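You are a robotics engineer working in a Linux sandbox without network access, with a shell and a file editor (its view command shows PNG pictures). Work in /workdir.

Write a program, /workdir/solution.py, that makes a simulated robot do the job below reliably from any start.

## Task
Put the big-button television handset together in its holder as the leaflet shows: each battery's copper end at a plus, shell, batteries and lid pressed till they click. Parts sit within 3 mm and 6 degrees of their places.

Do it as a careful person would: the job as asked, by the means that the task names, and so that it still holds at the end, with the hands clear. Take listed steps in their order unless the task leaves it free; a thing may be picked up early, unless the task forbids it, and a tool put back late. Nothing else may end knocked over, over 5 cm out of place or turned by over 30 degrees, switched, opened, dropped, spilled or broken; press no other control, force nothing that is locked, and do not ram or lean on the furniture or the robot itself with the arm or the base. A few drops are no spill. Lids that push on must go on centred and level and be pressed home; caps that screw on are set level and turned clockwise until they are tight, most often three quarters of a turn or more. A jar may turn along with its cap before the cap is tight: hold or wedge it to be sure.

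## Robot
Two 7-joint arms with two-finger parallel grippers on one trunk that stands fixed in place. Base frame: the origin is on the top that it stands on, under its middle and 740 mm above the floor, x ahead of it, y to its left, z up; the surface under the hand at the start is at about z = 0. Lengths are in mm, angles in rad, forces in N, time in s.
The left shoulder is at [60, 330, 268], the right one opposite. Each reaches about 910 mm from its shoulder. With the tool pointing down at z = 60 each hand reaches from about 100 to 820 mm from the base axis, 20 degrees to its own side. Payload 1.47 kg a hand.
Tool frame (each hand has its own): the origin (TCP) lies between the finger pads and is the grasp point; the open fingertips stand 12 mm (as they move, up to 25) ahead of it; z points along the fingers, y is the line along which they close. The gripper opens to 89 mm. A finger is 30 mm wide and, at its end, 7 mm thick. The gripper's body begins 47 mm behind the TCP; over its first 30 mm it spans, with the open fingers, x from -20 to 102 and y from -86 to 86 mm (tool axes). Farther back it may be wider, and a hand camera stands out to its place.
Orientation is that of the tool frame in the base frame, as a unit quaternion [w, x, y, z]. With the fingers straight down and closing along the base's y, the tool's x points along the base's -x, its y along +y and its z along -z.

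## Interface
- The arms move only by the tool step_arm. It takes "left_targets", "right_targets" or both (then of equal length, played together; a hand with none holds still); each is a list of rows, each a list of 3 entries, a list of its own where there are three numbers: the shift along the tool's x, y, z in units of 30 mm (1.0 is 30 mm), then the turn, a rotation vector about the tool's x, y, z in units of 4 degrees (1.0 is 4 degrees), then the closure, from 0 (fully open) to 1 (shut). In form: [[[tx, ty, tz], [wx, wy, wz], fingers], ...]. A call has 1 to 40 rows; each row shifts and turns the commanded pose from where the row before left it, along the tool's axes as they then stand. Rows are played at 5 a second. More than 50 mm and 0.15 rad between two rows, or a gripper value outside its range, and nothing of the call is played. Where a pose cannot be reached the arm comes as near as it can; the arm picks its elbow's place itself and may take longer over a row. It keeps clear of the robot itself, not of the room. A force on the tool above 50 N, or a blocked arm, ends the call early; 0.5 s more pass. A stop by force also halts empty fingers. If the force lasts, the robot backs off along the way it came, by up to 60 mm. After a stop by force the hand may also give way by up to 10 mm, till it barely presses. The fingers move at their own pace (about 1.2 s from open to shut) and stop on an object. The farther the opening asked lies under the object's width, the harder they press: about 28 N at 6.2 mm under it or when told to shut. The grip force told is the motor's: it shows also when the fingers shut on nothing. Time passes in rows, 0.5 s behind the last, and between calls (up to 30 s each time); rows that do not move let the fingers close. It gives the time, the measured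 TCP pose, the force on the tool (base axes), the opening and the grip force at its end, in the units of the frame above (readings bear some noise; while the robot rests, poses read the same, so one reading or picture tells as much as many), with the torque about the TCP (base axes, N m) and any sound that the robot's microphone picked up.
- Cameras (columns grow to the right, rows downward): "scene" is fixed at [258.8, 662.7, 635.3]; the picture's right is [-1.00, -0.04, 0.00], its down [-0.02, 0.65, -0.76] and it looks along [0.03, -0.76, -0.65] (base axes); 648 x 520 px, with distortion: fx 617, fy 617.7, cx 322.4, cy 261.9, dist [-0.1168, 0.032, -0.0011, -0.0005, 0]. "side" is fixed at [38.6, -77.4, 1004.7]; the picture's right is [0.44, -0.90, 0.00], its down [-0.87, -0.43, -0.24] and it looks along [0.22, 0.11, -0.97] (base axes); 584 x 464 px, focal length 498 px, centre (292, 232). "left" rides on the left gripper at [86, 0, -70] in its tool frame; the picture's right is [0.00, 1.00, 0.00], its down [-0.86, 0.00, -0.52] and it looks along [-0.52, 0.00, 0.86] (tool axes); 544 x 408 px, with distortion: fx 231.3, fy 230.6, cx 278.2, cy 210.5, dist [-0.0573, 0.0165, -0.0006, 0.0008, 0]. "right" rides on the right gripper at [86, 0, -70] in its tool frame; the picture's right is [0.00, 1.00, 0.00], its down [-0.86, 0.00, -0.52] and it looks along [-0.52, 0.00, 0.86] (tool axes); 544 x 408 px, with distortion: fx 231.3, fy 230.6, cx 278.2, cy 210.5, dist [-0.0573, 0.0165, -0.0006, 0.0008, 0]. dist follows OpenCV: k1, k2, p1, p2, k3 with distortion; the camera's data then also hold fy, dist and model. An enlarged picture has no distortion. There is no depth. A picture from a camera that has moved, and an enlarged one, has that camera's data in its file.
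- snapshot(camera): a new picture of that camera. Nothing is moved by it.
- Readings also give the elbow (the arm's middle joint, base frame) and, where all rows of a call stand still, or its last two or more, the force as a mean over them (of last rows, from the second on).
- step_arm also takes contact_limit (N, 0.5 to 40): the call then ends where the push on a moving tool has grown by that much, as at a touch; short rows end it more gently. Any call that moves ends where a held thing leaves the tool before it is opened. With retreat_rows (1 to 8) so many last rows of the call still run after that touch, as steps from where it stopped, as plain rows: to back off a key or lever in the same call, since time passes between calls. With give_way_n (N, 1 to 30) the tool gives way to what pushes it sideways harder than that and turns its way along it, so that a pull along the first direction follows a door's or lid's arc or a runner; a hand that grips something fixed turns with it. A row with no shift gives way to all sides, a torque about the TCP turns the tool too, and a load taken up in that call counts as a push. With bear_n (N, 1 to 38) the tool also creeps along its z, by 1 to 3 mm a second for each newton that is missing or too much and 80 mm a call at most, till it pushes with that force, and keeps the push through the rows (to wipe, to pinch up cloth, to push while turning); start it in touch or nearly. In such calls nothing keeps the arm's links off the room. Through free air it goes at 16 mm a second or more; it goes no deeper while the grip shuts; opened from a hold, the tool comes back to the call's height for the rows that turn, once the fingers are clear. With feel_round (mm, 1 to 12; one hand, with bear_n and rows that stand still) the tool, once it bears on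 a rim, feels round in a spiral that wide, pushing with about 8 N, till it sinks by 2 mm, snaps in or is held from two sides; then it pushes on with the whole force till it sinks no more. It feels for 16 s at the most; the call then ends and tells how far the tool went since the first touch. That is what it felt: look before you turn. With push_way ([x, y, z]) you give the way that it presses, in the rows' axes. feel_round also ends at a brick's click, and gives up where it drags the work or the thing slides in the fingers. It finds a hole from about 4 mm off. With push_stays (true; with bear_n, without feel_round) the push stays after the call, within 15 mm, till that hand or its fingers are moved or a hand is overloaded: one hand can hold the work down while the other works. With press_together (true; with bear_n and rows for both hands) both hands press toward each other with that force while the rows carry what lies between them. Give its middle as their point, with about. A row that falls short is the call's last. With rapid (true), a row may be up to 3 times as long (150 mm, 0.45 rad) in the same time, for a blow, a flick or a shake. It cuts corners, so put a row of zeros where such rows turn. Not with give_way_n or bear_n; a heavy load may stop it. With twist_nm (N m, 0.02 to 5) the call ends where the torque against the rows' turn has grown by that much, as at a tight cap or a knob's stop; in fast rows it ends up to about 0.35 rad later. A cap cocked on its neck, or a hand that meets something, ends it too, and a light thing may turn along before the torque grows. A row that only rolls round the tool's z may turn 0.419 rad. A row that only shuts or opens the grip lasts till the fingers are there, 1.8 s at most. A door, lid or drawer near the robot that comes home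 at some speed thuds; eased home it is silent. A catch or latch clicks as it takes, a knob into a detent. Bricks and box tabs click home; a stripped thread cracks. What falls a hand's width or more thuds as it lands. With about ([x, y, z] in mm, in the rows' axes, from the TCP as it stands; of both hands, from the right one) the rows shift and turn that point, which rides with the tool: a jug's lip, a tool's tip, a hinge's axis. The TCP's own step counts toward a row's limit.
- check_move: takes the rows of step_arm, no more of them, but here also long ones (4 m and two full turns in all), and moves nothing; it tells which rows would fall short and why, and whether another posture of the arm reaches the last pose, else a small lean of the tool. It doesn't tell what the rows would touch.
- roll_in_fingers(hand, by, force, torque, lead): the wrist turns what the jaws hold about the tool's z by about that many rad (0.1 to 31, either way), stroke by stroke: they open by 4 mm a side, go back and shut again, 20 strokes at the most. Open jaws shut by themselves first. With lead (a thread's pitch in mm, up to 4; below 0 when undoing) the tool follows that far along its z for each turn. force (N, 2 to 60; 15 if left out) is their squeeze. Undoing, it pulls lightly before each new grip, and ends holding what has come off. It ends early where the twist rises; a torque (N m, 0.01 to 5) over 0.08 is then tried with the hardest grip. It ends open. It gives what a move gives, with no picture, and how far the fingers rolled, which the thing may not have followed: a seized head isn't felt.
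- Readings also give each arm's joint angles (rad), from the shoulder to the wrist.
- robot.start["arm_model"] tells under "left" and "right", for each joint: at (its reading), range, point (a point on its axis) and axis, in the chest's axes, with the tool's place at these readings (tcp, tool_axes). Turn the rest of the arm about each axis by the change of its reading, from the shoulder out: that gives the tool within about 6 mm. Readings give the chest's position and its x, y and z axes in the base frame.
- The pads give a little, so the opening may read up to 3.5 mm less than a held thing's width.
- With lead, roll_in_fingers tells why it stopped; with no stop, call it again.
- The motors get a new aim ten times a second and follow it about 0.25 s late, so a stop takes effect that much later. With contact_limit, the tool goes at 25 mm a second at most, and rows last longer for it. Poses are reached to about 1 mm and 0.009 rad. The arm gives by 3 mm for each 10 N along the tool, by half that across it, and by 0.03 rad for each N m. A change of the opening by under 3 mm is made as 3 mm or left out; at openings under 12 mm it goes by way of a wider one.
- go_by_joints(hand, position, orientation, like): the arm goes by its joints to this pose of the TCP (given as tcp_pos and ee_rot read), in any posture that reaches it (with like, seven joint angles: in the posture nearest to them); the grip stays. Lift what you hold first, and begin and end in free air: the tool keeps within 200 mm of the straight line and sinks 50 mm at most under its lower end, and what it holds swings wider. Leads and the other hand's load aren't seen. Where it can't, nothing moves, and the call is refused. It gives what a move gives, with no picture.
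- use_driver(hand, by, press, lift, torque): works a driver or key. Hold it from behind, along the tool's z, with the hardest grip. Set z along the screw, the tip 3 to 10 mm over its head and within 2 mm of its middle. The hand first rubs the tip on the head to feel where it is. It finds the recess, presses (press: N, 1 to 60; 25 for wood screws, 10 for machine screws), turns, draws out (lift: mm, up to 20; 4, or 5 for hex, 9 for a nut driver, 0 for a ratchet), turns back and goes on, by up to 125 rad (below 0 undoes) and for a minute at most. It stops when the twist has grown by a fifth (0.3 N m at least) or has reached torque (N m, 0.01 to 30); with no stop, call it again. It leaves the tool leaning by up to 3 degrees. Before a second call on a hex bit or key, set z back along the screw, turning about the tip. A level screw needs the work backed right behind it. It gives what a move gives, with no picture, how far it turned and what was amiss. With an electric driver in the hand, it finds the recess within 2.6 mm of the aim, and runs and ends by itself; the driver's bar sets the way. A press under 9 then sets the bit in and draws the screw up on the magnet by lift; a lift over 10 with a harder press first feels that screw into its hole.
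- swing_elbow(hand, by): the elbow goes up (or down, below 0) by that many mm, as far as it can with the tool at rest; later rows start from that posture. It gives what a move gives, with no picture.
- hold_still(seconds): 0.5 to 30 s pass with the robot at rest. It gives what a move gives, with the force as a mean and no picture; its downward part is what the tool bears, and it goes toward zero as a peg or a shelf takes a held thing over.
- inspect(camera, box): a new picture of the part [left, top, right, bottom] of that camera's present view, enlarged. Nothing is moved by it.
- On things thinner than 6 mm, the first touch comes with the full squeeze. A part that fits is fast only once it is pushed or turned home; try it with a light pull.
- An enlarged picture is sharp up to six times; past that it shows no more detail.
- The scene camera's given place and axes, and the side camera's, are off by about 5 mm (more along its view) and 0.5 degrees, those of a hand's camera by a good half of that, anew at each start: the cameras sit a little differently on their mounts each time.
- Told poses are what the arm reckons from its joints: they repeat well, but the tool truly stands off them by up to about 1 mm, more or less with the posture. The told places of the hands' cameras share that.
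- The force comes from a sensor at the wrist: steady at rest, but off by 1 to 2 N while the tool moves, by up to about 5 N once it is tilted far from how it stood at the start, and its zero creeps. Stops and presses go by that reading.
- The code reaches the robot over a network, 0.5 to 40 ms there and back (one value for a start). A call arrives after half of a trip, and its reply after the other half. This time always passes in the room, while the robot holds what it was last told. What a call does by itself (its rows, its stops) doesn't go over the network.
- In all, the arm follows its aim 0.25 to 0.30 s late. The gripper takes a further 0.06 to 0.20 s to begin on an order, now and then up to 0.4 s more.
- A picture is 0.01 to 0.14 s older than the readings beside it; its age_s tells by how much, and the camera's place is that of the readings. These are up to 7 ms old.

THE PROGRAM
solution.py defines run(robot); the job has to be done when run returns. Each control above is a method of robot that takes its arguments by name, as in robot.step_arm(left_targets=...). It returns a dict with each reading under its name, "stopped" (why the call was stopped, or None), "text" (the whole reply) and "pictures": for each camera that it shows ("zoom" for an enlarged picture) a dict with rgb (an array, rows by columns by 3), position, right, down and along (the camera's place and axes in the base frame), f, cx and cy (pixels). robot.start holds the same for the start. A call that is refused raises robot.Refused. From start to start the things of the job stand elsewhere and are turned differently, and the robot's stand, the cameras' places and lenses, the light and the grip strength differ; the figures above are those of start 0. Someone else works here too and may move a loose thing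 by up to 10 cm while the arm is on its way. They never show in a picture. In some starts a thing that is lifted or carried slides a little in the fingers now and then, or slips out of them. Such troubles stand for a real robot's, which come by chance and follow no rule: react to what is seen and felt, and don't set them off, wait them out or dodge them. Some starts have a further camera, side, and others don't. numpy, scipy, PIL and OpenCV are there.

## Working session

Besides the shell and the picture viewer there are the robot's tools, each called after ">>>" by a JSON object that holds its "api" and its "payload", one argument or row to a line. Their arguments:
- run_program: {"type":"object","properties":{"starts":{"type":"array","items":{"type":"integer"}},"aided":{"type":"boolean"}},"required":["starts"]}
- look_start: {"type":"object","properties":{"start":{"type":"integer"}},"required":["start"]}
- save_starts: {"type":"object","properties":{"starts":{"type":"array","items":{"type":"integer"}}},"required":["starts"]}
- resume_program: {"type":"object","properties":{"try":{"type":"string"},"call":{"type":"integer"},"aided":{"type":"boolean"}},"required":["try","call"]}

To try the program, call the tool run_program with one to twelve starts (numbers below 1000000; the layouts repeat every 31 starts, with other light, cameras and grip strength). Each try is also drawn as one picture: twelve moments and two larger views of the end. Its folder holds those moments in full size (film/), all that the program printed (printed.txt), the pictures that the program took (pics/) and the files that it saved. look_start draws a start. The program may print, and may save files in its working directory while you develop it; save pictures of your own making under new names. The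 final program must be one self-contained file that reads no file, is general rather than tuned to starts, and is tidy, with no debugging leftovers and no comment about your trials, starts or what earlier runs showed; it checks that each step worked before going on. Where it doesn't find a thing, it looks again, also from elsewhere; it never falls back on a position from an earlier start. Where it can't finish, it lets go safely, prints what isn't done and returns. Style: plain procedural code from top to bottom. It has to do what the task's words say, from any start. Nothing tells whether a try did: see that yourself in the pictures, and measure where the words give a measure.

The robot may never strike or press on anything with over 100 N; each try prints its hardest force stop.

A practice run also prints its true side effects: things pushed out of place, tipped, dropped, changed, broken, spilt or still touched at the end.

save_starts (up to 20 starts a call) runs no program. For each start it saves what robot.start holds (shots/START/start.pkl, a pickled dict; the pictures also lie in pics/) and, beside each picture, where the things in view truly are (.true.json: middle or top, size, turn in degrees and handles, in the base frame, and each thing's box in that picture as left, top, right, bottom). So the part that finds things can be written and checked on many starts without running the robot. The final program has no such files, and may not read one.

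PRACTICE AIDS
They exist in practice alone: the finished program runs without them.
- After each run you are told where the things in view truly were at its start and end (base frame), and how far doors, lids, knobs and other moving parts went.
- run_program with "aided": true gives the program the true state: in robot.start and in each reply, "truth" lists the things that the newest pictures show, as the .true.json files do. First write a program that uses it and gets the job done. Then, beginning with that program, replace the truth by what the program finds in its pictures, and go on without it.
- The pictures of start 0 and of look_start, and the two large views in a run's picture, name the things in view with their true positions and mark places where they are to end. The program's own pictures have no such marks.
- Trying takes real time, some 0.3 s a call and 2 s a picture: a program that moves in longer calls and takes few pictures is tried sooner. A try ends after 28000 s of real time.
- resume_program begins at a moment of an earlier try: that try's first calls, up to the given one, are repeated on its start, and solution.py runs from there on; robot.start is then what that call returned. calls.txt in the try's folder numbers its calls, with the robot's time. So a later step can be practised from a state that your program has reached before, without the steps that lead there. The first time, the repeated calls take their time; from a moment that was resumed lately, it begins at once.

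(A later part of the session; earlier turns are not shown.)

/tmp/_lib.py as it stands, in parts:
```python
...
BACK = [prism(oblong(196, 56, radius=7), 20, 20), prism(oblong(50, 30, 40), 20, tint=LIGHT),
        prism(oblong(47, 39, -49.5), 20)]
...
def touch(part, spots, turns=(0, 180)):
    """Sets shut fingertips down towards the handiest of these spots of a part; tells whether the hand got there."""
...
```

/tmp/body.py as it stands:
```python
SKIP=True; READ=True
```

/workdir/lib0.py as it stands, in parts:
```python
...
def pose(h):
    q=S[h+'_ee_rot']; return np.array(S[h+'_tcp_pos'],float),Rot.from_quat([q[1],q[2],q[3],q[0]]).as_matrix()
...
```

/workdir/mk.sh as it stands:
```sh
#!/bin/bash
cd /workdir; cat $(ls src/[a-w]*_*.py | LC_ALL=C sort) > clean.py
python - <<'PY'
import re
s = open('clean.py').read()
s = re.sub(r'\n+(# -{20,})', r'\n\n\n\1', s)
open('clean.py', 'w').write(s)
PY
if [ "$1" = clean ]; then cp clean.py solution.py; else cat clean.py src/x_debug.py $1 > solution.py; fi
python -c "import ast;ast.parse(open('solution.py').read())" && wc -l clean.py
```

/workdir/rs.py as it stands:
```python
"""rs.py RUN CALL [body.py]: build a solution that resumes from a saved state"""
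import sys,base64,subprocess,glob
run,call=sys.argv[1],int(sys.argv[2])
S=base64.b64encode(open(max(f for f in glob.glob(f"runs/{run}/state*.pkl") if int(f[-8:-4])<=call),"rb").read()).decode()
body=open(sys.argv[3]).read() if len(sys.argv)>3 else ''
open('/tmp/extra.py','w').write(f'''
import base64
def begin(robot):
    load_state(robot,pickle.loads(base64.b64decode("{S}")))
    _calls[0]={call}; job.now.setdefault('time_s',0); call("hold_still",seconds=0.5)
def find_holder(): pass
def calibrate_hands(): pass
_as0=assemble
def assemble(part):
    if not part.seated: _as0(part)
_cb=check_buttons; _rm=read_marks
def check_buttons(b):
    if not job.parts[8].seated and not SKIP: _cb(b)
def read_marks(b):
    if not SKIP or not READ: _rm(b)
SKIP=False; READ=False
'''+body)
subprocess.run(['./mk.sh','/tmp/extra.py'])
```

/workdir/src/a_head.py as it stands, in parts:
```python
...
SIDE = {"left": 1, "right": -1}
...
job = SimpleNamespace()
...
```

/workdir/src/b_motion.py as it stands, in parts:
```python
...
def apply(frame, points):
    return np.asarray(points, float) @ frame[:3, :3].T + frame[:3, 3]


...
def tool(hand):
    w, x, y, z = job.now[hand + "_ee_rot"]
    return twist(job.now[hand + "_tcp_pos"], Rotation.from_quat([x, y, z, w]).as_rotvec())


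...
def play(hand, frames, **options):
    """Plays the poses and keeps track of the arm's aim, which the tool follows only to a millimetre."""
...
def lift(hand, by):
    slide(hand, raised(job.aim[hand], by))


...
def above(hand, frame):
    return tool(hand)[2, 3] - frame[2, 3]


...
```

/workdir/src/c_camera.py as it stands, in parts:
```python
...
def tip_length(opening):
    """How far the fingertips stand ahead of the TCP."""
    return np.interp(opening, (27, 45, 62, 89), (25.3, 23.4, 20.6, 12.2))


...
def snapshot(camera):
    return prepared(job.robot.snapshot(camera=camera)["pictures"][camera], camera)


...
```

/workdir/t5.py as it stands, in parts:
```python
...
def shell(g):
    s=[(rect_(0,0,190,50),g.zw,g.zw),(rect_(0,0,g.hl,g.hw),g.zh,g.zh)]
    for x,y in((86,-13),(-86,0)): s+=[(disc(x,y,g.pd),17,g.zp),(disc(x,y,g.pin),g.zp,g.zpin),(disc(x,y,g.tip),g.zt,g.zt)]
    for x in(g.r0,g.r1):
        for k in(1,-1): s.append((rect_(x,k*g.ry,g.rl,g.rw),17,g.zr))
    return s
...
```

```bash
cd /workdir && sed -n '599,760p' runs/117_start290/log.txt | grep -v "identify\|no colour" | cut -c1-200
```

```text
[596 869s] ==== plan battery lid left 270 (0, 0, 0)  (184.89,51.43,17.72 y179.95 t-0.0,-0.0)
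[597 877s] step l go/hover 26 (-50.59,6.82,98.74 y90.03 t-0.1,-0.2) F [-0.4  0.8 -0.3] o 60.0 J0.8,-0.1,0.1   
[598 877s] fit#191 measure_base BACK 0.50 (-0.24,5.78,22.98 y-0.04 t-0.0,0.0) d (0.98,-0.66,-0.00 y-0.14 t-0.0,0.0)
[598 877s] fit#192 measure_base BACK 0.50 (-0.22,5.77,22.98 y-0.05 t-0.0,0.0) d (0.00,-0.17,-0.00 y-0.15 t0.0,0.0)
[599 879s] step l go/hover 8 (185.03,51.84,72.84 y89.91 t0.2,0.1) F [-0.6  0.8 -0.5] o 74.9 J1.0,0.6,0.1   
[600 879s] fit#193 locate LID 0.76 (184.74,50.70,17.79 y180.00 t-0.0,-0.0) d (0.14,0.73,0.08 y0.05 t0.0,-0.0)
[601 883s] step l creep/grasp 13 (184.93,50.54,38.24 y89.91 t0.2,-0.0) F [-0.5  0.8 -0.7] o 68.8 J1.0,0.6,0.1 {'contact_limit': 4}  
[602 885s] step l set_opening/holding/gras 1 (185.03,50.64,38.64 y89.91 t0.1,-0.0) F [-0.4  0.9 -0.4] o 55.1 J1.0,0.6,0.1   
[603 888s] step l go/put_in 14 (-49.88,5.73,74.84 y89.91 t0.1,-0.0) F [-0.3  0.7 -0.6] o 55.1 J0.8,-0.0,0.1   
[604 888s] fit#194 sits_well LID 0.53 (-49.72,5.79,54.41 y179.91 t-0.0,0.1) d (-0.16,0.14,0.01 y-0.01 t-0.0,-0.1)
[604 888s] slid [np.float64(0.25), np.float64(0.31), np.float64(0.35), 0.0]
[605 889s] step l creep/lower_in 7 (-49.88,5.53,73.34 y89.91 t0.2,-0.0) F [-1.2  0.9 -0.6] o 55.1 J0.8,-0.0,0.1 {'contact_limit': 4} stopped in row 3 (left hand): the force on the tool changed by as m
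[606 891s] step l bear/lower_in 5 (-49.09,6.43,71.34 y90.14 t-0.2,-0.1) F [-1.9  2.   6. ] o 55.1 J0.8,-0.0,0.1 {'bear_n': 6}  
[607 899s] step l bear/lower_in 5 (-51.87,4.22,71.94 y88.99 t-0.8,-0.7) F [-1.2 -0.2  0.5] o 55.1 J0.8,-0.1,0.1 {'bear_n': 6, 'feel_round': 3} stopped in row 5 (left hand): it sank and bears again, or
[607 899s] !!!! FAILED lower_in battery lid
[608 901s] step l set_opening/holding/set_ 1 (-51.87,4.22,71.94 y88.99 t-0.8,-0.7) F [-0.7 -0.9  0.7] o 55.1 J0.8,-0.1,0.1   
[609 903s] step l go/set_down 11 (39.57,-110.80,38.34 y90.03 t0.3,-0.0) F [-0.7  0.8 -0.5] o 55.1 J0.9,0.1,0.3   
[610 904s] step l set_opening/holding/set_ 1 (39.97,-110.69,38.74 y90.03 t0.3,-0.0) F [-0.9  0.8 -0.6] o 55.1 J0.9,0.1,0.3   
[611 906s] step l creep/set_down 11 (40.27,-110.39,25.04 y90.03 t-0.2,0.1) F [-0.5  0.9 -0.3] o 55.1 J0.9,0.2,0.3 {'contact_limit': 4} stopped in row 9 (left hand): the force on the tool changed by as
[612 908s] step l set_opening/let_go/set_d 1 (40.27,-110.39,25.04 y90.03 t-0.2,0.1) F [-0.6  0.9 -0.6] o 62.7 J0.9,0.2,0.3   
[613 909s] step l slide/lift/let_go 4 (40.07,-110.79,55.04 y90.03 t-0.2,0.1) F [-0.7  0.9 -0.9] o 62.7 J0.9,0.1,0.3   
[614 911s] step l set_opening/touch/settle 1 (40.17,-110.79,55.04 y90.03 t-0.2,0.1) F [-0.8  0.9 -0.8] o 0.0 J0.9,0.1,0.3   
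[615 914s] step l go/touch 14 (1.75,1.16,110.14 y179.96 t0.2,0.2) F [-0.7  0.8 -0.4] o 0.0 J0.7,-0.0,0.2   
[616 917s] step l creep/touch/settle_shell 15 (1.85,0.76,70.84 y179.88 t0.2,0.2) F [-1.2  1.1  0.7] o 0.0 J0.7,0.1,0.2 {'contact_limit': 4} stopped in row 13 (left hand): the force on the tool changed
[617 920s] step l settle_shell/set_down 13 (2.05,0.86,70.44 y179.88 t0.2,0.2) F [-2.5  2.7  4.9] o 0.0 J0.7,0.1,0.2 {'bear_n': 6}  
[618 924s] step l settle_shell/set_down 13 (2.95,0.97,70.74 y179.72 t0.0,0.2) F [-2.   1.2  3.9] o 0.0 J0.7,0.1,0.2 {'bear_n': 6}  
[619 927s] step l settle_shell/set_down 13 (2.65,1.17,70.74 y179.72 t0.0,0.2) F [-2.2  1.   4.1] o 0.0 J0.7,0.1,0.2 {'bear_n': 6}  
[620 930s] step l settle_shell/set_down 13 (3.54,1.97,70.94 y179.72 t0.2,-0.0) F [-0.2  0.   4.2] o 0.0 J0.7,0.1,0.2 {'bear_n': 6}  
[621 931s] step l slide/lift/settle_shell 4 (1.75,0.66,98.74 y179.72 t0.2,-0.0) F [-0.7  1.1 -0.7] o 0.0 J0.7,0.0,0.2   
[622 931s] ==== plan battery lid left 0 (0, 0, 0)  (40.27,-110.15,3.70 y180.00 t0.0,0.0)
[623 932s] step l go/hover 3 (-50.48,5.73,99.74 y-179.96 t0.1,0.1) F [-0.7  0.9 -0.5] o 59.7 J0.7,-0.1,0.2   
[624 932s] fit#195 measure_base BACK 0.45 (-0.40,6.98,22.98 y0.01 t-0.0,0.0) d (-0.15,1.20,0.00 y0.04 t-0.0,-0.0)
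[624 932s] fit#196 measure_base BACK 0.48 (-1.69,7.15,22.98 y0.15 t-0.0,0.0) d (0.06,-0.13,0.00 y0.18 t-0.0,0.0)
[625 934s] step l go/hover 6 (40.57,-110.19,60.94 y-179.95 t-0.2,0.1) F [-0.4  1.1 -0.5] o 65.0 J0.8,0.0,0.4   
[626 934s] fit#197 locate LID 0.82 (41.29,-109.23,3.69 y179.78 t-0.0,0.0) d (-1.02,-0.93,-0.01 y-0.22 t-0.0,0.0)
[627 938s] step l creep/grasp 13 (41.36,-108.79,26.34 y179.56 t-0.2,0.1) F [-0.6  0.7 -0.4] o 58.9 J0.8,0.2,0.4 {'contact_limit': 4}  
[628 939s] step l set_opening/holding/gras 1 (41.46,-108.69,26.54 y179.56 t-0.2,0.1) F [-0.6  0.8 -0.2] o 45.2 J0.8,0.2,0.4   
[629 942s] step l go/put_in 12 (-49.38,6.23,76.54 y179.88 t-0.1,-0.1) F [-0.7  0.8 -0.6] o 45.2 J0.6,-0.0,0.2   
[630 942s] fit#198 sits_well LID 0.65 (-48.80,6.70,53.90 y179.81 t0.1,-0.1) d (-0.59,-0.43,0.01 y-0.07 t0.0,0.0)
[630 942s] slid [np.float64(0.23), np.float64(0.3), 0.0, 0.0]
[631 944s] step l creep/lower_in 7 (-49.09,6.63,76.24 y179.88 t-0.1,-0.2) F [-0.8  0.7  0.4] o 45.2 J0.6,-0.0,0.2 {'contact_limit': 4} stopped in row 2 (left hand): the force on the tool changed by as
[632 945s] step l bear/lower_in 5 (-49.39,7.33,76.04 y179.88 t-0.0,-0.3) F [-2.3  1.1  6.3] o 45.2 J0.6,-0.0,0.2 {'bear_n': 6}  
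[633 962s] step l bear/lower_in 5 (-50.89,7.32,73.94 y179.72 t-0.2,-0.6) F [-1.3 -1.3  4.4] o 45.2 J0.6,-0.0,0.2 {'bear_n': 6, 'feel_round': 3}  {'the left tool went since the first touch': [-0.5, 1.6
[633 962s] !!!! FAILED lower_in battery lid
[634 963s] step l set_opening/holding/set_ 1 (-50.89,7.22,73.84 y179.72 t-0.2,-0.6) F [-1.3 -1.3  4.4] o 45.2 J0.6,-0.0,0.2   
[635 966s] step l go/set_down 11 (40.27,-110.19,37.84 y-179.47 t0.2,0.3) F [-0.6  0.9 -0.6] o 45.6 J0.8,0.1,0.4   
[636 967s] step l set_opening/holding/set_ 1 (40.47,-110.09,38.14 y-179.47 t0.2,0.3) F [-0.7  0.9 -0.7] o 45.6 J0.8,0.1,0.4   
[637 969s] step l creep/set_down 10 (40.37,-109.99,28.64 y-179.96 t-0.0,-0.2) F [-0.9  1.   0.3] o 45.6 J0.8,0.1,0.4 {'contact_limit': 4} stopped in row 8 (left hand): the force on the tool changed by
[638 970s] step l set_opening/let_go/set_d 1 (40.37,-109.99,28.54 y-179.96 t-0.0,-0.2) F [-0.7  0.7 -0.5] o 54.0 J0.8,0.1,0.4   
[639 971s] step l slide/lift/let_go 4 (40.07,-110.39,58.44 y-179.96 t-0.0,-0.2) F [-0.6  0.8 -0.8] o 54.0 J0.8,0.0,0.4   
[640 973s] step l set_opening/touch/settle 1 (40.17,-110.39,58.34 y-179.96 t-0.0,-0.2) F [-0.5  0.9 -0.8] o 0.0 J0.8,0.0,0.4   
[641 975s] step l go/touch 8 (1.96,-0.34,110.24 y179.96 t-0.3,0.0) F [-0.4  0.8 -0.9] o 0.0 J0.6,-0.0,0.3   
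[642 978s] step l creep/touch/settle_shell 15 (2.65,0.37,67.54 y179.96 t-0.3,0.0) F [-0.2  0.9  0.1] o 0.0 J0.6,0.1,0.3 {'contact_limit': 4} stopped in row 15 (left hand): the force on the tool change
[643 982s] step l settle_shell/set_down 13 (2.75,0.47,67.34 y179.96 t-0.3,0.0) F [-1.7  3.   4.9] o 0.0 J0.6,0.1,0.3 {'bear_n': 6}  
[644 983s] step l slide/lift/settle_shell 4 (2.36,-0.53,94.84 y179.96 t-0.2,-0.1) F [-0.5  0.9 -0.7] o 0.0 J0.6,0.0,0.3   
[645 983s] ==== plan battery lid left 0 (0, 0, 0)  (40.39,-109.99,3.70 y179.78 t0.0,0.0)
[646 984s] step l go/hover 3 (-50.39,7.63,100.54 y179.88 t-0.1,-0.2) F [-0.5  0.7 -0.6] o 59.7 J0.6,-0.1,0.2   
[647 984s] fit#199 measure_base BACK 0.63 (1.88,8.10,22.98 y-0.08 t-0.0,0.0) d (2.27,1.11,0.00 y-0.09 t-0.0,-0.0)
[647 984s] fit#200 measure_base BACK 0.63 (1.89,8.17,22.98 y-0.02 t-0.0,0.0) d (-0.20,-0.33,0.00 y-0.02 t-0.0,-0.0)
[648 986s] step l go/hover 6 (41.37,-109.99,61.74 y179.88 t-0.1,-0.2) F [-0.5  0.8 -0.5] o 65.0 J0.8,0.0,0.5   
[649 986s] fit#201 locate LID 0.73 (38.39,-108.53,3.68 y179.07 t-0.0,-0.0) d (2.01,-1.45,-0.02 y-0.71 t-0.0,-0.0)
[650 989s] step l creep/grasp 13 (38.65,-107.90,26.64 y179.40 t0.0,0.3) F [-0.5  0.9 -0.7] o 58.9 J0.8,0.2,0.4 {'contact_limit': 4}  
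[651 991s] step l set_opening/holding/gras 1 (38.55,-107.90,26.74 y179.40 t0.0,0.3) F [-0.4  0.9 -0.5] o 45.2 J0.8,0.2,0.4   
[652 994s] step l go/put_in 12 (-47.50,8.64,77.04 y179.72 t-0.1,-0.1) F [-0.5  0.7 -0.8] o 45.2 J0.6,-0.0,0.3   
[653 994s] fit#202 sits_well LID 0.64 (-46.98,8.82,54.08 y179.78 t0.1,-0.1) d (-0.81,-0.14,0.01 y0.06 t0.0,-0.0)
[653 994s] slid [np.float64(0.4), np.float64(0.34), 0.0, 0.0]
[654 996s] step l creep/lower_in 7 (-47.30,8.35,69.64 y179.72 t-0.1,-0.1) F [-0.6  1.4  0.1] o 45.2 J0.6,-0.0,0.3 {'contact_limit': 4} stopped in row 6 (left hand): the force on the tool changed by as
[655 998s] step l bear/lower_in 5 (-47.40,9.24,69.54 y179.72 t-0.0,-0.2) F [-2.   3.8  6.4] o 45.2 J0.6,-0.0,0.3 {'bear_n': 6}  
[656 1014s] step l bear/lower_in 5 (-46.39,7.35,69.54 y-178.82 t0.3,0.0) F [-3.4  0.4  7.2] o 45.2 J0.6,-0.0,0.3 {'bear_n': 6, 'feel_round': 3}  {'the left tool went since the first touch': [-1.8, -0.
[656 1014s] !!!! FAILED lower_in battery lid
[657 1016s] step l set_opening/holding/set_ 1 (-46.60,7.85,69.54 y-178.74 t0.2,-0.1) F [-1.8  0.3  6.5] o 45.2 J0.6,-0.0,0.3   
[658 1018s] step l go/set_down 11 (36.67,-110.62,38.24 y178.75 t-0.1,0.2) F [-0.4  0.8 -0.8] o 45.2 J0.7,0.1,0.5   
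[658 1018s] GO FAILED left (40.26,-110.00,41.66 y179.07 t-0.0,-0.0) at (36.67,-110.62,38.24 y178.75 t-0.1,0.2) [ 0.73  0.11  0.47  2.57 -0.1   0.48 -0.31]
[659 1019s] step l set_opening/holding/set_ 1 (36.77,-110.42,38.44 y178.75 t-0.1,0.2) F [-0.4  0.8 -0.9] o 45.2 J0.7,0.1,0.5   
[660 1021s] step l creep/set_down 10 (39.37,-110.00,26.84 y178.75 t-0.3,-0.2) F [-0.6  0.9 -0.4] o 45.2 J0.7,0.2,0.4 {'contact_limit': 4} stopped in row 8 (left hand): the force on the tool changed by
[661 1022s] step l set_opening/let_go/set_d 1 (39.37,-110.00,26.84 y178.75 t-0.3,-0.2) F [-0.6  0.9 -0.6] o 52.8 J0.7,0.2,0.4   
[662 1024s] step l slide/lift/let_go 4 (39.57,-110.30,56.84 y178.75 t-0.3,-0.2) F [-0.5  0.8 -0.8] o 53.2 J0.7,0.1,0.5   
[663 1025s] step l set_opening/touch/settle 1 (39.57,-110.30,56.84 y178.75 t-0.3,-0.2) F [-0.5  0.9 -0.8] o 0.0 J0.7,0.1,0.5   
[664 1027s] step l go/touch 8 (2.06,-0.14,110.34 y-179.95 t0.2,-0.1) F [-0.6  0.7 -0.7] o 0.0 J0.6,-0.0,0.3   
[665 1031s] step l creep/touch/settle_shell 15 (1.96,0.16,67.34 y-179.79 t0.2,-0.1) F [-0.3  0.8 -0.2] o 0.0 J0.6,0.1,0.3 {'contact_limit': 4} stopped in row 15 (left hand): the force on the tool chan
[666 1034s] step l settle_shell/set_down 13 (2.75,0.87,67.24 y-179.95 t0.2,-0.3) F [0.  1.6 5.5] o 0.0 J0.6,0.1,0.3 {'bear_n': 6}  
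[667 1035s] step l slide/lift/settle_shell 4 (1.46,-0.14,94.34 y-179.79 t0.2,-0.1) F [-0.6  0.8 -0.8] o 0.0 J0.6,0.0,0.3   
[668 1035s] ==== plan battery lid left 0 (0, 0, 0)  (39.11,-109.99,3.70 y179.07 t0.0,0.0)
[669 1036s] step l go/hover 3 (-47.90,8.44,100.44 y179.88 t-0.0,-0.2) F [-0.5  0.8 -0.5] o 59.7 J0.5,-0.1,0.3   
[670 1036s] fit#203 measure_base BACK 0.57 (0.92,9.31,22.98 y-0.06 t-0.0,0.0) d (-0.95,1.21,0.00 y0.02 t-0.0,-0.0)
[670 1036s] fit#204 measure_base BACK 0.57 (0.92,9.33,22.98 y-0.05 t-0.0,0.0) d (-0.45,0.23,0.00 y0.03 t-0.0,-0.0)
[671 1038s] step l go/hover 6 (39.17,-110.90,60.34 y178.75 t-0.2,0.0) F [-0.5  0.9 -0.6] o 65.0 J0.7,0.0,0.5   
[672 1038s] fit#205 locate LID 0.76 (39.04,-109.17,3.65 y178.43 t-0.0,0.0) d (0.08,-0.83,-0.05 y-0.64 t-0.0,0.0)
[673 1042s] step l creep/grasp 13 (39.56,-109.00,25.54 y178.26 t-0.2,0.0) F [-0.6  0.9 -0.4] o 58.9 J0.7,0.2,0.5 {'contact_limit': 4}  
[674 1043s] step l set_opening/holding/gras 1 (39.56,-109.00,25.64 y178.26 t-0.2,0.0) F [-0.7  1.  -0.2] o 45.2 J0.7,0.2,0.5   
[675 1046s] step l go/put_in 12 (-48.41,9.54,75.64 y-179.79 t0.1,-0.1) F [-0.6  0.7 -0.8] o 45.2 J0.5,-0.0,0.3   
[676 1046s] fit#206 sits_well LID 0.64 (-47.84,9.90,53.75 y-179.87 t-0.0,-0.1) d (-0.99,-0.33,0.00 y-0.08 t0.0,0.0)
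[676 1046s] slid [np.float64(0.31), np.float64(0.29), 0.0, 0.0]
[677 1048s] step l creep/lower_in 7 (-47.90,9.24,68.94 y-179.96 t0.1,-0.1) F [-0.7  0.7  0.4] o 45.2 J0.5,-0.0,0.3 {'contact_limit': 4} stopped in row 6 (left hand): the force on the tool changed by a
[678 1050s] step l bear/lower_in 5 (-47.71,9.74,68.74 y-179.95 t0.2,-0.3) F [-0.1  0.8  3.6] o 45.2 J0.5,-0.0,0.3 {'bear_n': 6}  
[679 1062s] step l bear/lower_in 5 (-48.17,19.84,65.24 y179.56 t0.0,1.5) F [-1.   1.8  0.9] o 45.2 J0.5,0.0,0.3 {'bear_n': 6, 'feel_round': 3} stopped in row 5 (left hand): it sank and bears again, or
[680 1063s] step l set_opening/let_go/put_i 1 (-48.27,19.84,65.24 y179.56 t0.0,1.5) F [-0.7  0.7 -0.5] o 52.8 J0.5,0.0,0.3   
[681 1064s] step l slide/lift/let_go 4 (-47.47,19.24,95.44 y179.56 t0.0,1.3) F [-0.6  0.9 -0.8] o 52.8 J0.5,-0.1,0.3   
[682 1065s] step l go/hover 2 (-48.81,9.44,99.94 y-179.95 t0.1,-0.2) F [-0.4  0.7 -0.7] o 68.8 J0.5,-0.1,0.3   
[683 1065s] fit#207 seen_seated LID 0.24 (-48.72,9.10,42.97 y-179.85 t-0.0,-0.0) d (0.15,0.26,-0.01 y0.22 t-0.0,0.0)
[683 1065s] !!!! FAILED shows_seated battery lid
[685 1069s] step l go/look_down 15 (-48.99,38.34,202.54 y-89.73 t-14.7,0.1) F [-0.5  0.6 -0.6] o 88.9 J0.4,-0.1,0.3   
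[693 1084s] step l go/look_down 3 (-48.48,4.74,135.64 y-91.04 t-15.2,-0.2) F [-0.3  0.4 -0.5] o 88.9 J0.4,-0.0,0.4   
[695 1084s] ==== plan battery lid left 0 (0, 0, 0) TRAIL (-48.29,20.43,43.70 y179.43 t-0.7,1.0)
[696 1090s] step l go/hover 15 (-48.38,21.24,121.54 y179.55 t0.9,1.2) F [-0.4  0.8 -0.7] o 65.0 J0.5,-0.1,0.3   
[697 1094s] step l creep/grasp 20 (-48.68,20.94,62.14 y179.55 t0.7,0.8) F [-0.6  0.5 -0.1] o 58.9 J0.5,0.0,0.3 {'contact_limit': 4} stopped in row 20 (left hand): the force on the tool changed by as m
[698 1096s] step l set_opening/holding/gras 1 (-48.67,20.14,65.24 y179.72 t0.5,1.3) F [-5.3  2.1  8.2] o 45.2 J0.5,0.0,0.3   
[699 1097s] step l set_opening/holding/set_ 1 (-48.67,20.14,65.24 y179.71 t0.6,1.2) F [-5.3  2.1  8.2] o 45.2 J0.5,0.0,0.3   
[700 1100s] step l go/set_down 10 (-60.64,-109.44,32.34 y179.23 t-0.0,-0.6) F [-0.4  0.8 -0.9] o 45.2 J0.6,-0.1,0.5   
[700 1100s] GO FAILED left (-60.18,-110.00,37.14 y179.43 t-0.0,-0.0) at (-60.64,-109.44,32.34 y179.23 t-0.0,-0.6) [ 0.62 -0.15  0.52  2.88  0.17  0.39 -0.61]
[701 1100s] step l set_opening/holding/set_ 1 (-60.34,-109.24,32.64 y179.23 t-0.0,-0.6) F [-0.5  0.8 -0.9] o 45.2 J0.6,-0.1,0.5   
[702 1102s] step l creep/set_down 9 (-60.74,-109.24,26.24 y179.15 t0.2,-0.0) F [-1.   0.5  0. ] o 45.2 J0.6,-0.1,0.5 {'contact_limit': 4} stopped in row 6 (left hand): the force on the tool changed by
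[703 1103s] step l set_opening/let_go/set_d 1 (-60.84,-109.24,26.14 y179.15 t0.2,-0.0) F [-0.7  0.8 -0.8] o 54.0 J0.6,-0.1,0.5   
[704 1104s] step l slide/lift/let_go 4 (-60.74,-109.44,56.34 y179.15 t0.2,-0.1) F [-0.7  0.8 -0.9] o 54.0 J0.7,-0.3,0.5   
[705 1106s] step l set_opening/touch/settle 1 (-60.74,-109.44,56.24 y179.15 t0.2,-0.0) F [-0.7  0.7 -1. ] o 0.0 J0.7,-0.3,0.5   
[706 1108s] step l go/touch 8 (1.85,1.26,110.44 y179.96 t-0.1,-0.1) F [-0.4  0.8 -1. ] o 0.0 J0.5,-0.0,0.4   
[707 1112s] step l creep/touch/settle_shell 15 (2.15,0.36,67.34 y179.96 t-0.1,-0.1) F [-0.6  1.1  0. ] o 0.0 J0.5,0.1,0.4 {'contact_limit': 4} stopped in row 15 (left hand): the force on the tool chan
[708 1115s] step l settle_shell/set_down 13 (2.25,0.36,67.24 y179.96 t-0.1,-0.1) F [-2.2  3.   4.9] o 0.0 J0.5,0.1,0.4 {'bear_n': 6}  
[709 1116s] step l slide/lift/settle_shell 4 (2.35,0.27,95.14 y179.96 t-0.0,-0.2) F [-0.5  0.6 -0.9] o 0.0 J0.5,0.0,0.4   
[710 1116s] ==== plan battery lid left 0 (0, 0, 0)  (-60.56,-109.25,3.70 y179.43 t0.0,0.0)
[711 1118s] step l go/hover 3 (-49.51,9.43,99.94 y179.96 t0.1,-0.2) F [-0.7  0.8 -1. ] o 59.7 J0.5,-0.1,0.4   
[712 1118s] fit#214 measure_base BACK 0.65 (1.45,9.23,22.98 y-0.04 t-0.0,0.0) d (0.53,-0.08,0.00 y0.02 t-0.0,-0.0)
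[712 1118s] fit#215 measure_base BACK 0.66 (1.46,9.23,22.98 y-0.04 t-0.0,0.0) d (0.03,-0.08,0.00 y0.02 t-0.0,-0.0)
[713 1119s] step l go/hover 5 (-61.04,-109.85,61.74 y179.48 t-0.2,0.1) F [-0.5  0.7 -0.7] o 65.0 J0.6,-0.3,0.5   
[714 1119s] fit#216 locate LID 0.74 (-60.40,-108.42,3.69 y178.80 t0.0,-0.0) d (-0.15,-0.82,-0.01 y-0.63 t0.0,-0.0)
[715 1123s] step l creep/grasp 14 (-59.84,-108.84,26.14 y178.91 t-0.2,0.1) F [-0.4  0.8 -0.6] o 58.5 J0.6,-0.1,0.5 {'contact_limit': 4}  
[716 1124s] step l set_opening/holding/gras 1 (-59.74,-108.84,26.34 y178.91 t-0.2,0.1) F [-0.4  0.9 -0.6] o 45.2 J0.6,-0.1,0.5   
[717 1127s] step l go/put_in 10 (-47.10,9.35,76.04 y179.56 t0.0,0.0) F [-0.7  0.7 -1. ] o 45.2 J0.5,-0.0,0.4   
[718 1127s] fit#217 sits_well LID 0.65 (-47.48,9.72,53.61 y179.52 t0.1,0.0) d (-0.10,-0.37,0.01 y-0.03 t0.1,0.0)
[718 1127s] slid [np.float64(0.37), np.float64(0.31), 0.0, 0.0]
[719 1129s] step l creep/lower_in 7 (-47.31,9.65,69.44 y-179.96 t-0.2,0.0) F [-0.6  0.9  0.2] o 44.8 J0.5,-0.0,0.4 {'contact_limit': 4} stopped in row 6 (left hand): the force on the tool changed by a
[720 1130s] step l bear/lower_in 5 (-47.11,10.05,69.04 y-179.95 t0.1,-0.2) F [-2.5  1.8  6.1] o 44.8 J0.5,-0.0,0.4 {'bear_n': 6}  
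[721 1145s] step l bear/lower_in 5 (-50.75,15.72,65.84 y-178.50 t0.4,0.7) F [-0.3 -0.4  0. ] o 44.8 J0.4,0.0,0.4 {'bear_n': 6, 'feel_round': 3} stopped in row 5 (left hand): it sank and bears again, o
[722 1146s] step l set_opening/let_go/put_i 1 (-50.85,15.62,65.64 y-178.50 t0.4,0.7) F [-0.7  0.7 -0.7] o 52.8 J0.4,0.0,0.4   
[723 1147s] step l slide/lift/let_go 4 (-50.94,15.52,95.44 y-178.50 t0.4,0.7) F [-0.7  0.7 -1.1] o 52.8 J0.4,-0.1,0.4   
[724 1148s] step l go/hover 2 (-48.00,9.14,99.84 y179.88 t0.2,-0.3) F [-0.4  0.6 -0.8] o 68.8 J0.5,-0.1,0.4   
[725 1148s] fit#218 seen_seated LID 0.26 (-47.69,11.17,42.98 y-179.97 t0.0,-0.0) d (-0.36,-1.90,-0.01 y0.08 t-0.0,-0.0)
[725 1148s] !!!! FAILED shows_seated battery lid
[727 1152s] step l go/look_down 15 (-47.69,38.24,202.24 y-89.87 t-15.3,-0.1) F [-0.3  0.6 -0.4] o 88.9 J0.3,-0.1,0.4   
[735 1166s] step l go/look_down 3 (-50.86,2.72,136.44 y-88.87 t-14.9,-0.3) F [-0.4  0.6 -0.6] o 88.9 J0.3,-0.1,0.4   
[737 1166s] ==== plan battery lid left 0 (0, 0, 0) TRAIL (-50.75,16.59,43.71 y-178.86 t-1.4,1.3)
[738 1172s] step l go/hover 15 (-51.46,17.62,121.04 y-178.67 t1.6,1.1) F [-0.7  0.9 -0.7] o 65.0 J0.5,-0.2,0.3   
[739 1176s] step l creep/grasp 20 (-50.65,16.62,61.14 y-179.16 t1.5,1.1) F [ 0.2  0.3 -0.3] o 58.9 J0.5,0.0,0.3 {'contact_limit': 4}  
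[740 1178s] step l set_opening/holding/gras 1 (-50.53,12.72,62.04 y-179.17 t1.2,2.0) F [-9.5  2.1  6.7] o 45.2 J0.5,0.0,0.3   
[741 1179s] step l set_opening/holding/set_ 1 (-50.53,12.72,62.04 y-179.17 t1.2,2.0) F [-9.6  2.1  6.7] o 45.2 J0.5,0.0,0.3   
[742 1182s] step l go/set_down 10 (-59.56,-105.64,33.54 y-178.82 t0.4,-0.6) F [-0.6  1.  -0.7] o 45.2 J0.6,-0.1,0.5   
[742 1182s] GO FAILED left (-59.46,-109.99,36.12 y-178.86 t-0.0,0.0) at (-59.56,-105.64,33.54 y-178.82 t0.4,-0.6) [ 0.6  -0.15  0.53  2.87  0.18  0.39 -0.6 ]
[743 1183s] step l set_opening/holding/set_ 1 (-59.37,-105.43,33.84 y-178.82 t0.4,-0.6) F [-0.7  1.  -0.8] o 45.2 J0.6,-0.1,0.5   
[744 1185s] step l creep/set_down 11 (-58.75,-108.53,24.14 y-178.82 t-0.1,-0.6) F [-0.8  0.9  0.1] o 45.2 J0.6,-0.1,0.6 {'contact_limit': 4} stopped in row 8 (left hand): the force on the tool changed
[745 1186s] step l set_opening/let_go/set_d 1 (-58.75,-108.53,24.04 y-178.82 t-0.1,-0.4) F [-0.5  0.8 -0.9] o 53.6 J0.6,-0.1,0.6   
```

```bash
cd /workdir && sed -n '405,557p' runs/117_start290/log.txt | grep "measure_base\|plan\|FAILED\|lower_in\|settle_shell\|press_home\|seen_seated\|let_go" | grep -v "set_opening/touch" | cut -c1-215
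```

```text
[399 518s] step l bear/press_home/assemble 8 (0.15,1.25,68.14 y179.97 t0.2,-0.4) F [-1.1  0.6 10.6] o 0.0 J1.0,0.1,-0.1 {'bear_n': 12, 'give_way_n': 2}  
[400 520s] step l bear/press_home/assemble 8 (0.05,1.25,67.04 y-179.95 t0.2,-0.3) F [-2.2  2.3 21.7] o 0.0 J1.0,0.1,-0.1 {'bear_n': 22, 'give_way_n': 2}  {'heard': 'snap'}
[401 522s] step l slide/lift/press_home 4 (-4.33,-2.18,84.14 y179.96 t-0.3,-0.2) F [-0.7  0.5 -0.6] o 0.0 J1.0,0.0,-0.1   
[404 525s] fit#121 measure_base BACK 0.85 (-0.79,0.58,22.98 y-0.25 t0.0,0.0) d (-1.04,0.26,-0.00 y-0.08 t0.0,0.0)
[404 525s] fit#122 measure_base BACK 0.84 (-0.80,0.61,22.98 y-0.21 t0.0,0.0) d (-0.05,-0.20,-0.00 y-0.04 t0.0,0.0)
[406 525s] ==== plan first battery left 180 (0, 0, 0)  (137.82,-130.85,5.18 y-103.33 t-0.0,0.0)
[408 529s] fit#123 measure_base BACK 0.89 (0.37,0.47,22.98 y-0.15 t0.0,0.0) d (1.16,-0.10,-0.00 y0.10 t0.0,-0.0)
[408 529s] fit#124 measure_base BACK 0.89 (0.38,0.47,22.98 y-0.15 t0.0,0.0) d (-0.34,-0.12,-0.00 y0.10 t-0.0,-0.0)
[415 543s] step l creep/lower_in 4 (-48.00,-6.26,70.34 y179.56 t0.1,-0.1) F [-0.7  0.7  0.3] o 10.3 J1.0,-0.1,-0.1 {'contact_limit': 4} stopped in row 4 (left hand): the force on the tool changed by as much as was a
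[416 544s] step l set_opening/let_go/put_i 1 (-48.00,-6.26,70.24 y179.56 t0.1,-0.1) F [-0.6  0.3 -0.5] o 17.9 J1.0,-0.1,-0.1   
[417 546s] step l slide/lift/let_go 4 (-48.30,-6.36,100.14 y179.56 t0.1,-0.1) F [-0.7  0.3 -0.9] o 17.9 J1.0,-0.1,-0.1   
[419 546s] fit#127 seen_seated BATTERY 0.25 (-48.20,-7.49,37.22 y-2.04 t-0.0,0.0) d (0.96,-0.90,-0.00 y-1.89 t-0.0,-0.0)
[419 546s] !!!! FAILED shows_seated first battery
[444 588s] ==== plan first battery left 180 (-22, 0, 0) TRAIL (-48.01,-7.04,43.88 y-1.16 t18.4,0.6)
[452 610s] step l set_opening/let_go/set_d 1 (-50.66,-90.38,30.74 y178.86 t-22.1,-0.1) F [-0.7  0.7 -0.6] o 18.2 J1.2,0.1,-0.1   
[453 611s] step l slide/lift/let_go 4 (-50.66,-90.08,60.84 y178.86 t-21.9,-0.1) F [-0.8  0.6 -0.8] o 18.2 J1.2,0.1,-0.1   
[456 618s] step l creep/touch/settle_shell 15 (2.45,0.67,71.24 y179.72 t0.0,0.2) F [-0.5  0.9  0.6] o 0.0 J1.1,0.1,-0.2 {'contact_limit': 4} stopped in row 13 (left hand): the force on the tool changed by as much as
[457 621s] step l settle_shell/set_down 13 (2.75,0.97,70.84 y179.72 t0.2,-0.0) F [-1.7  1.7  6.2] o 0.0 J1.1,0.1,-0.2 {'bear_n': 6}  
[458 624s] step l settle_shell/set_down 13 (2.95,1.17,70.94 y179.88 t0.2,-0.0) F [-1.5  1.   4.1] o 0.0 J1.1,0.1,-0.2 {'bear_n': 6}  
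[459 627s] step l settle_shell/set_down 13 (3.44,2.17,71.44 y179.88 t0.2,-0.1) F [0.4 0.2 3.5] o 0.0 J1.1,0.1,-0.1 {'bear_n': 6}  
[460 630s] step l settle_shell/set_down 13 (3.74,2.27,71.34 y179.88 t0.2,-0.1) F [ 0.8 -0.3  2.6] o 0.0 J1.1,0.1,-0.1 {'bear_n': 6}  
[461 632s] step l slide/lift/settle_shell 4 (2.55,0.27,99.14 y179.88 t0.2,-0.1) F [-0.4  0.9 -0.8] o 0.0 J1.1,-0.0,-0.1   
[462 632s] ==== plan first battery left 180 (0, 0, 0)  (-59.75,-90.19,5.25 y-1.16 t0.0,0.0)
[464 633s] fit#145 measure_base BACK 0.10 (-0.75,0.71,22.98 y-0.15 t0.0,0.0) d (-1.12,0.24,0.00 y0.00 t-0.0,-0.0)
[464 633s] fit#146 measure_base BACK 0.45 (-1.43,4.34,22.98 y-0.13 t0.0,0.0) d (0.23,-0.12,-0.00 y0.02 t0.0,0.0)
[471 643s] step l creep/lower_in 4 (-51.73,-2.98,69.44 y179.72 t-0.0,-0.2) F [-0.3  0.8 -0.7] o 9.9 J1.0,-0.1,-0.1 {'contact_limit': 4}  
[472 644s] step l set_opening/let_go/put_i 1 (-51.73,-2.98,69.44 y179.72 t-0.0,-0.2) F [-0.4  0.9 -0.8] o 18.2 J1.0,-0.1,-0.1   
[473 645s] step l slide/lift/let_go 4 (-51.63,-2.88,99.64 y179.56 t-0.0,-0.2) F [-0.4  0.8 -0.8] o 18.2 J1.0,-0.1,-0.1   
[475 646s] fit#149 seen_seated BATTERY 0.78 (-52.13,-2.86,37.40 y-0.04 t-0.1,0.0) d (-1.18,-0.12,0.17 y0.09 t-0.1,-0.0)
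[478 652s] step l creep/touch/press_home 15 (-51.93,-2.28,68.84 y179.56 t-0.2,0.0) F [-0.4  1.1  0.5] o 0.0 J1.0,-0.0,-0.1 {'contact_limit': 4} stopped in row 14 (left hand): the force on the tool changed by as much
[479 654s] step l bear/press_home/assemble 8 (-50.83,-1.78,68.74 y179.72 t0.2,-0.2) F [-1.3  0.8 11.3] o 0.0 J1.0,-0.0,-0.1 {'bear_n': 12, 'give_way_n': 2}  {'heard': 'snap'}
[480 656s] step l slide/lift/press_home 4 (-53.72,-4.10,92.54 y179.72 t-0.3,0.0) F [-0.4  0.9 -0.9] o 0.0 J1.0,-0.1,-0.1   
[481 656s] ==== plan second battery left 90 (0, 0, 0)  (185.18,-15.21,13.18 y-0.09 t-0.0,0.0)
[483 659s] fit#150 measure_base BACK 0.35 (-1.41,2.95,22.98 y-0.18 t0.0,0.0) d (0.02,-1.38,0.00 y-0.05 t-0.0,-0.0)
[483 659s] fit#151 measure_base BACK 0.35 (-1.42,2.91,22.98 y-0.21 t0.0,0.0) d (-0.00,-0.43,0.00 y-0.08 t-0.0,-0.0)
[490 677s] step l creep/lower_in 4 (-50.82,11.12,73.94 y-90.20 t0.2,0.2) F [-1.2  0.5  0.1] o 44.5 J0.8,-0.0,-0.0 {'contact_limit': 4} stopped in row 2 (left hand): the force on the tool changed by as much as was as
[491 678s] step l bear/lower_in 5 (-50.62,11.52,73.44 y-90.09 t0.5,0.1) F [-2.   3.7  6.6] o 44.5 J0.8,-0.0,-0.0 {'bear_n': 6}  
[492 685s] step l bear/lower_in 5 (-48.23,13.04,73.74 y-90.09 t0.3,-0.1) F [-1.6  1.4  0.4] o 44.5 J0.8,-0.0,-0.0 {'bear_n': 6, 'feel_round': 3} stopped in row 5 (left hand): it sank and bears again, or is held from
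[492 685s] !!!! FAILED lower_in second battery
[497 697s] step l set_opening/let_go/set_d 1 (-39.37,-89.21,26.54 y89.80 t-0.1,0.0) F [-0.4  0.8 -0.7] o 52.4 J1.1,-0.0,-0.1   
[498 698s] step l slide/lift/let_go 4 (-39.47,-89.51,56.24 y89.80 t-0.1,0.0) F [-0.2  0.9 -0.8] o 52.4 J1.1,-0.1,-0.1   
[501 706s] step l creep/touch/settle_shell 15 (2.35,0.47,71.14 y179.72 t0.1,0.1) F [-0.8  1.   0.5] o 0.0 J0.9,0.1,0.0 {'contact_limit': 4} stopped in row 13 (left hand): the force on the tool changed by as much as 
[502 709s] step l settle_shell/set_down 13 (2.55,0.67,70.64 y179.72 t0.1,0.1) F [-2.9  3.4  6.7] o 0.0 J0.9,0.1,0.0 {'bear_n': 6}  
[503 712s] step l settle_shell/set_down 13 (2.65,0.37,70.74 y179.72 t0.1,0.1) F [-2.5  2.6  4.8] o 0.0 J0.9,0.1,0.0 {'bear_n': 6}  
[504 716s] step l settle_shell/set_down 13 (3.65,0.87,70.84 y179.72 t0.2,0.2) F [-1.7  1.   3.6] o 0.0 J0.9,0.1,0.0 {'bear_n': 6}  
[505 719s] step l settle_shell/set_down 13 (3.95,1.28,71.04 y179.72 t0.3,-0.0) F [ 0.2 -0.5  2.3] o 0.0 J0.9,0.1,0.0 {'bear_n': 6}  
[506 720s] step l slide/lift/settle_shell 4 (2.76,0.17,98.74 y179.72 t0.2,0.2) F [-0.4  0.8 -0.5] o 0.0 J0.9,0.0,0.0   
[507 720s] ==== plan second battery left 180 (0, 0, 0)  (-39.37,-89.56,5.25 y-0.46 t0.0,0.0)
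[509 726s] fit#154 measure_base BACK 0.50 (-1.01,5.15,22.98 y-0.05 t0.0,0.0) d (0.41,0.82,0.00 y0.08 t-0.0,-0.0)
[509 726s] fit#155 measure_base BACK 0.54 (0.10,5.16,22.98 y-0.07 t0.0,0.0) d (0.03,-0.19,0.00 y0.07 t-0.0,-0.0)
[516 744s] step l creep/lower_in 4 (-49.93,12.63,69.34 y0.04 t-0.0,0.0) F [-0.3  0.8 -0.1] o 9.9 J0.7,-0.0,0.1 {'contact_limit': 4}  
[517 745s] step l set_opening/let_go/put_i 1 (-49.82,12.33,69.34 y0.04 t-0.1,-0.1) F [-1.7  0.7  0.2] o 17.9 J0.7,-0.0,0.1   
[518 746s] step l slide/lift/let_go 4 (-49.92,12.43,98.84 y-0.04 t-0.0,0.0) F [-0.6  1.1 -0.8] o 18.2 J0.7,-0.1,0.1   
[520 747s] fit#158 seen_seated BATTERY 0.36 (-49.91,12.43,37.26 y-179.28 t-0.0,-0.0) d (-0.60,-0.04,0.03 y0.78 t-0.0,-0.0)
[520 747s] !!!! FAILED shows_seated second battery
[540 789s] step l creep/touch/press_home 15 (-48.74,14.64,71.34 y179.96 t0.1,-0.1) F [-0.6  1.1  0.4] o 0.0 J1.0,-0.0,-0.1 {'contact_limit': 4} stopped in row 15 (left hand): the force on the tool changed by as much
[541 792s] step l bear/press_home/assemble 8 (-48.44,15.04,71.04 y179.97 t0.4,-0.2) F [-2.4  1.5 13.5] o 0.0 J1.0,-0.0,-0.1 {'bear_n': 12, 'give_way_n': 2}  {'heard': 'snap'}
[542 793s] step l slide/lift/press_home 4 (-49.93,12.93,94.64 y179.96 t-0.2,-0.1) F [-0.6  0.7 -0.7] o 0.0 J0.9,-0.1,-0.1   
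[543 793s] ==== plan battery lid left 0 (0, 0, 0)  (54.18,-115.47,3.64 y112.51 t0.0,-0.0)
```

```bash
cd /workdir && python - <<'EOF'
import cv2,numpy as np,re
L=open('runs/117_start290/log.txt').read()
ns=[int(n) for n in re.findall(r'fit#(\d+) measure_base BACK',L)][1::2]
print(ns)
ims=[]
for n in ns[2:14]:
    im=cv2.imread(f'runs/117_start290/fit{n:03d}.jpg'); im=cv2.resize(im,(400,300)); cv2.putText(im,str(n),(5,20),0,0.7,(0,255,0),2); ims.append(im)
cv2.imwrite('v/x.jpg',np.vstack([np.hstack(ims[i:i+4]) for i in (0,4,8)]))
EOF
```

```text
[122, 124, 146, 151, 155, 170, 192, 196, 200, 204, 215, 226, 237, 244, 251, 262, 277]
```

View /workdir/v/x.jpg

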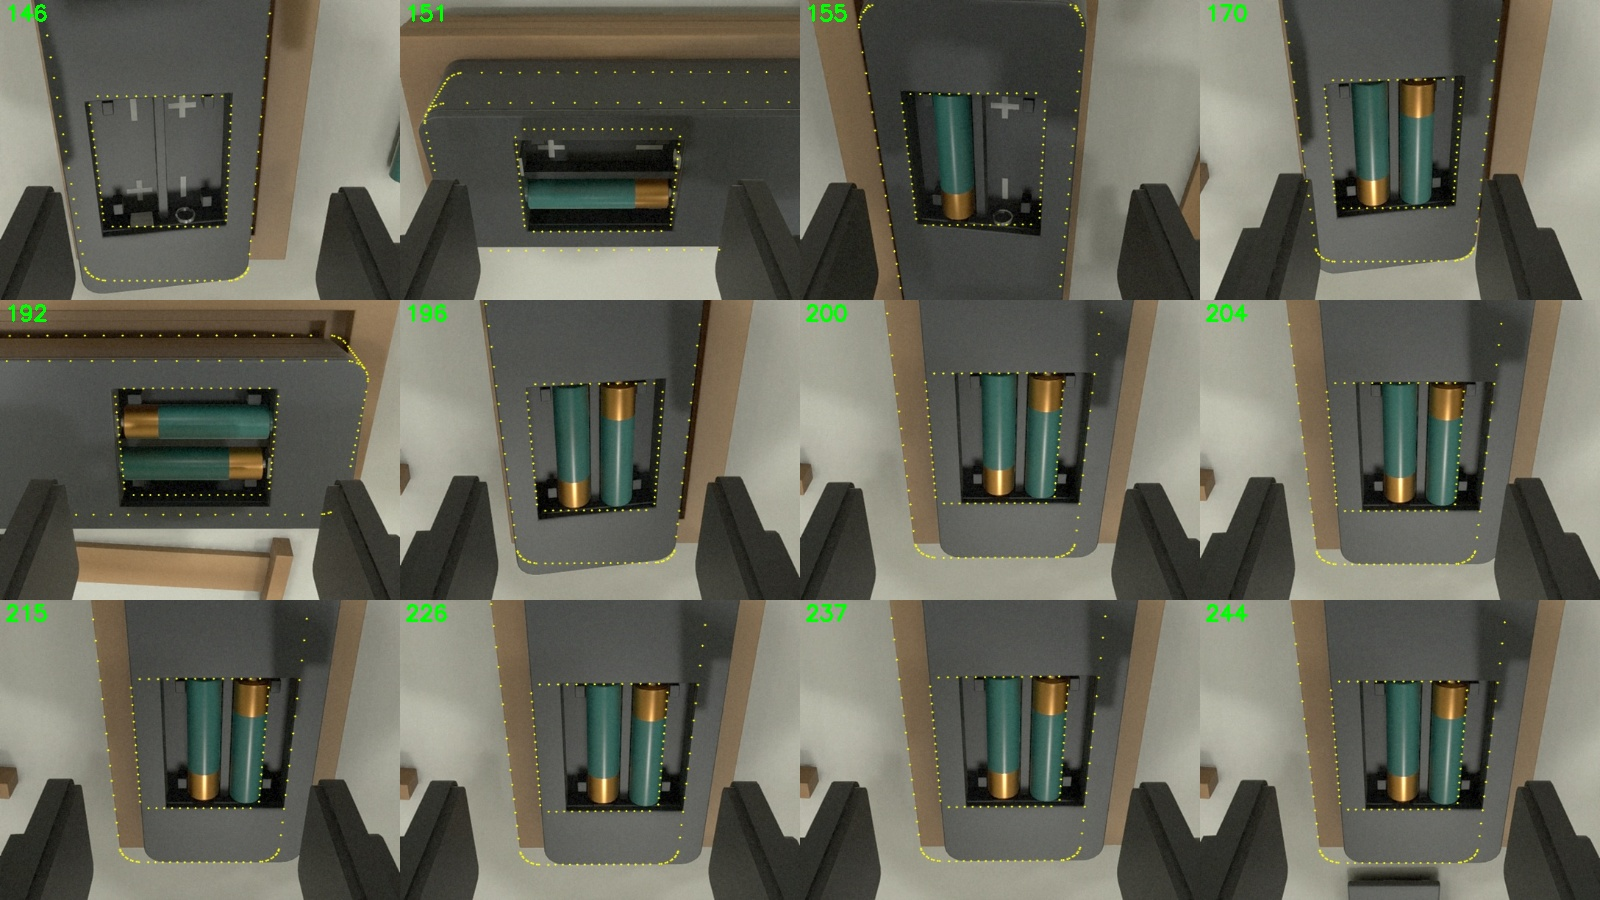

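```bash
cd /workdir && ls runs/117_start290/state04* && cat > stS.py <<'EOF'
def show(tag):
    r=job.robot.snapshot(camera='scene'); t=r.get('truth') or []
    items=t if isinstance(t,list) else t.get('things',t)
    for o in items:
        if 'shell' in str(o.get('name')): print(tag,o['name'][8:12],apply(inv(job.bench),o['centre']).round(1),o.get('yaw'),o.get('tilt'),end=' | ')
    print(fb(tool(job.hand)),job.now[job.hand+'_force'])
def _run(robot):
    begin(robot)
    hand=job.hand; job.aim={h:tool(h) for h in SIDE}
    show('start'); top=43
    if touch(job.shell, [(2, 0, top - 2)]):
        for radius in (0, 2, 4, 7, 10):
            ring = [pose(radius * pose(yaw=way)[:3, 0]) @ job.aim[hand] for way in range(0, 360, 30)]
            play(hand, ring + [job.aim[hand]], bear_n=6)
            show(radius)
            if above(hand, job.shell.place) < top + tip_length(0) + 0.7:
                break
        lift(hand, 30)
    show('end')
EOF
python rs.py 117_start290 453 stS.py
```

```text
runs/117_start290/state0405.pkl
runs/117_start290/state0443.pkl
runs/117_start290/state0461.pkl
runs/117_start290/state0480.pkl
1400 clean.py
```

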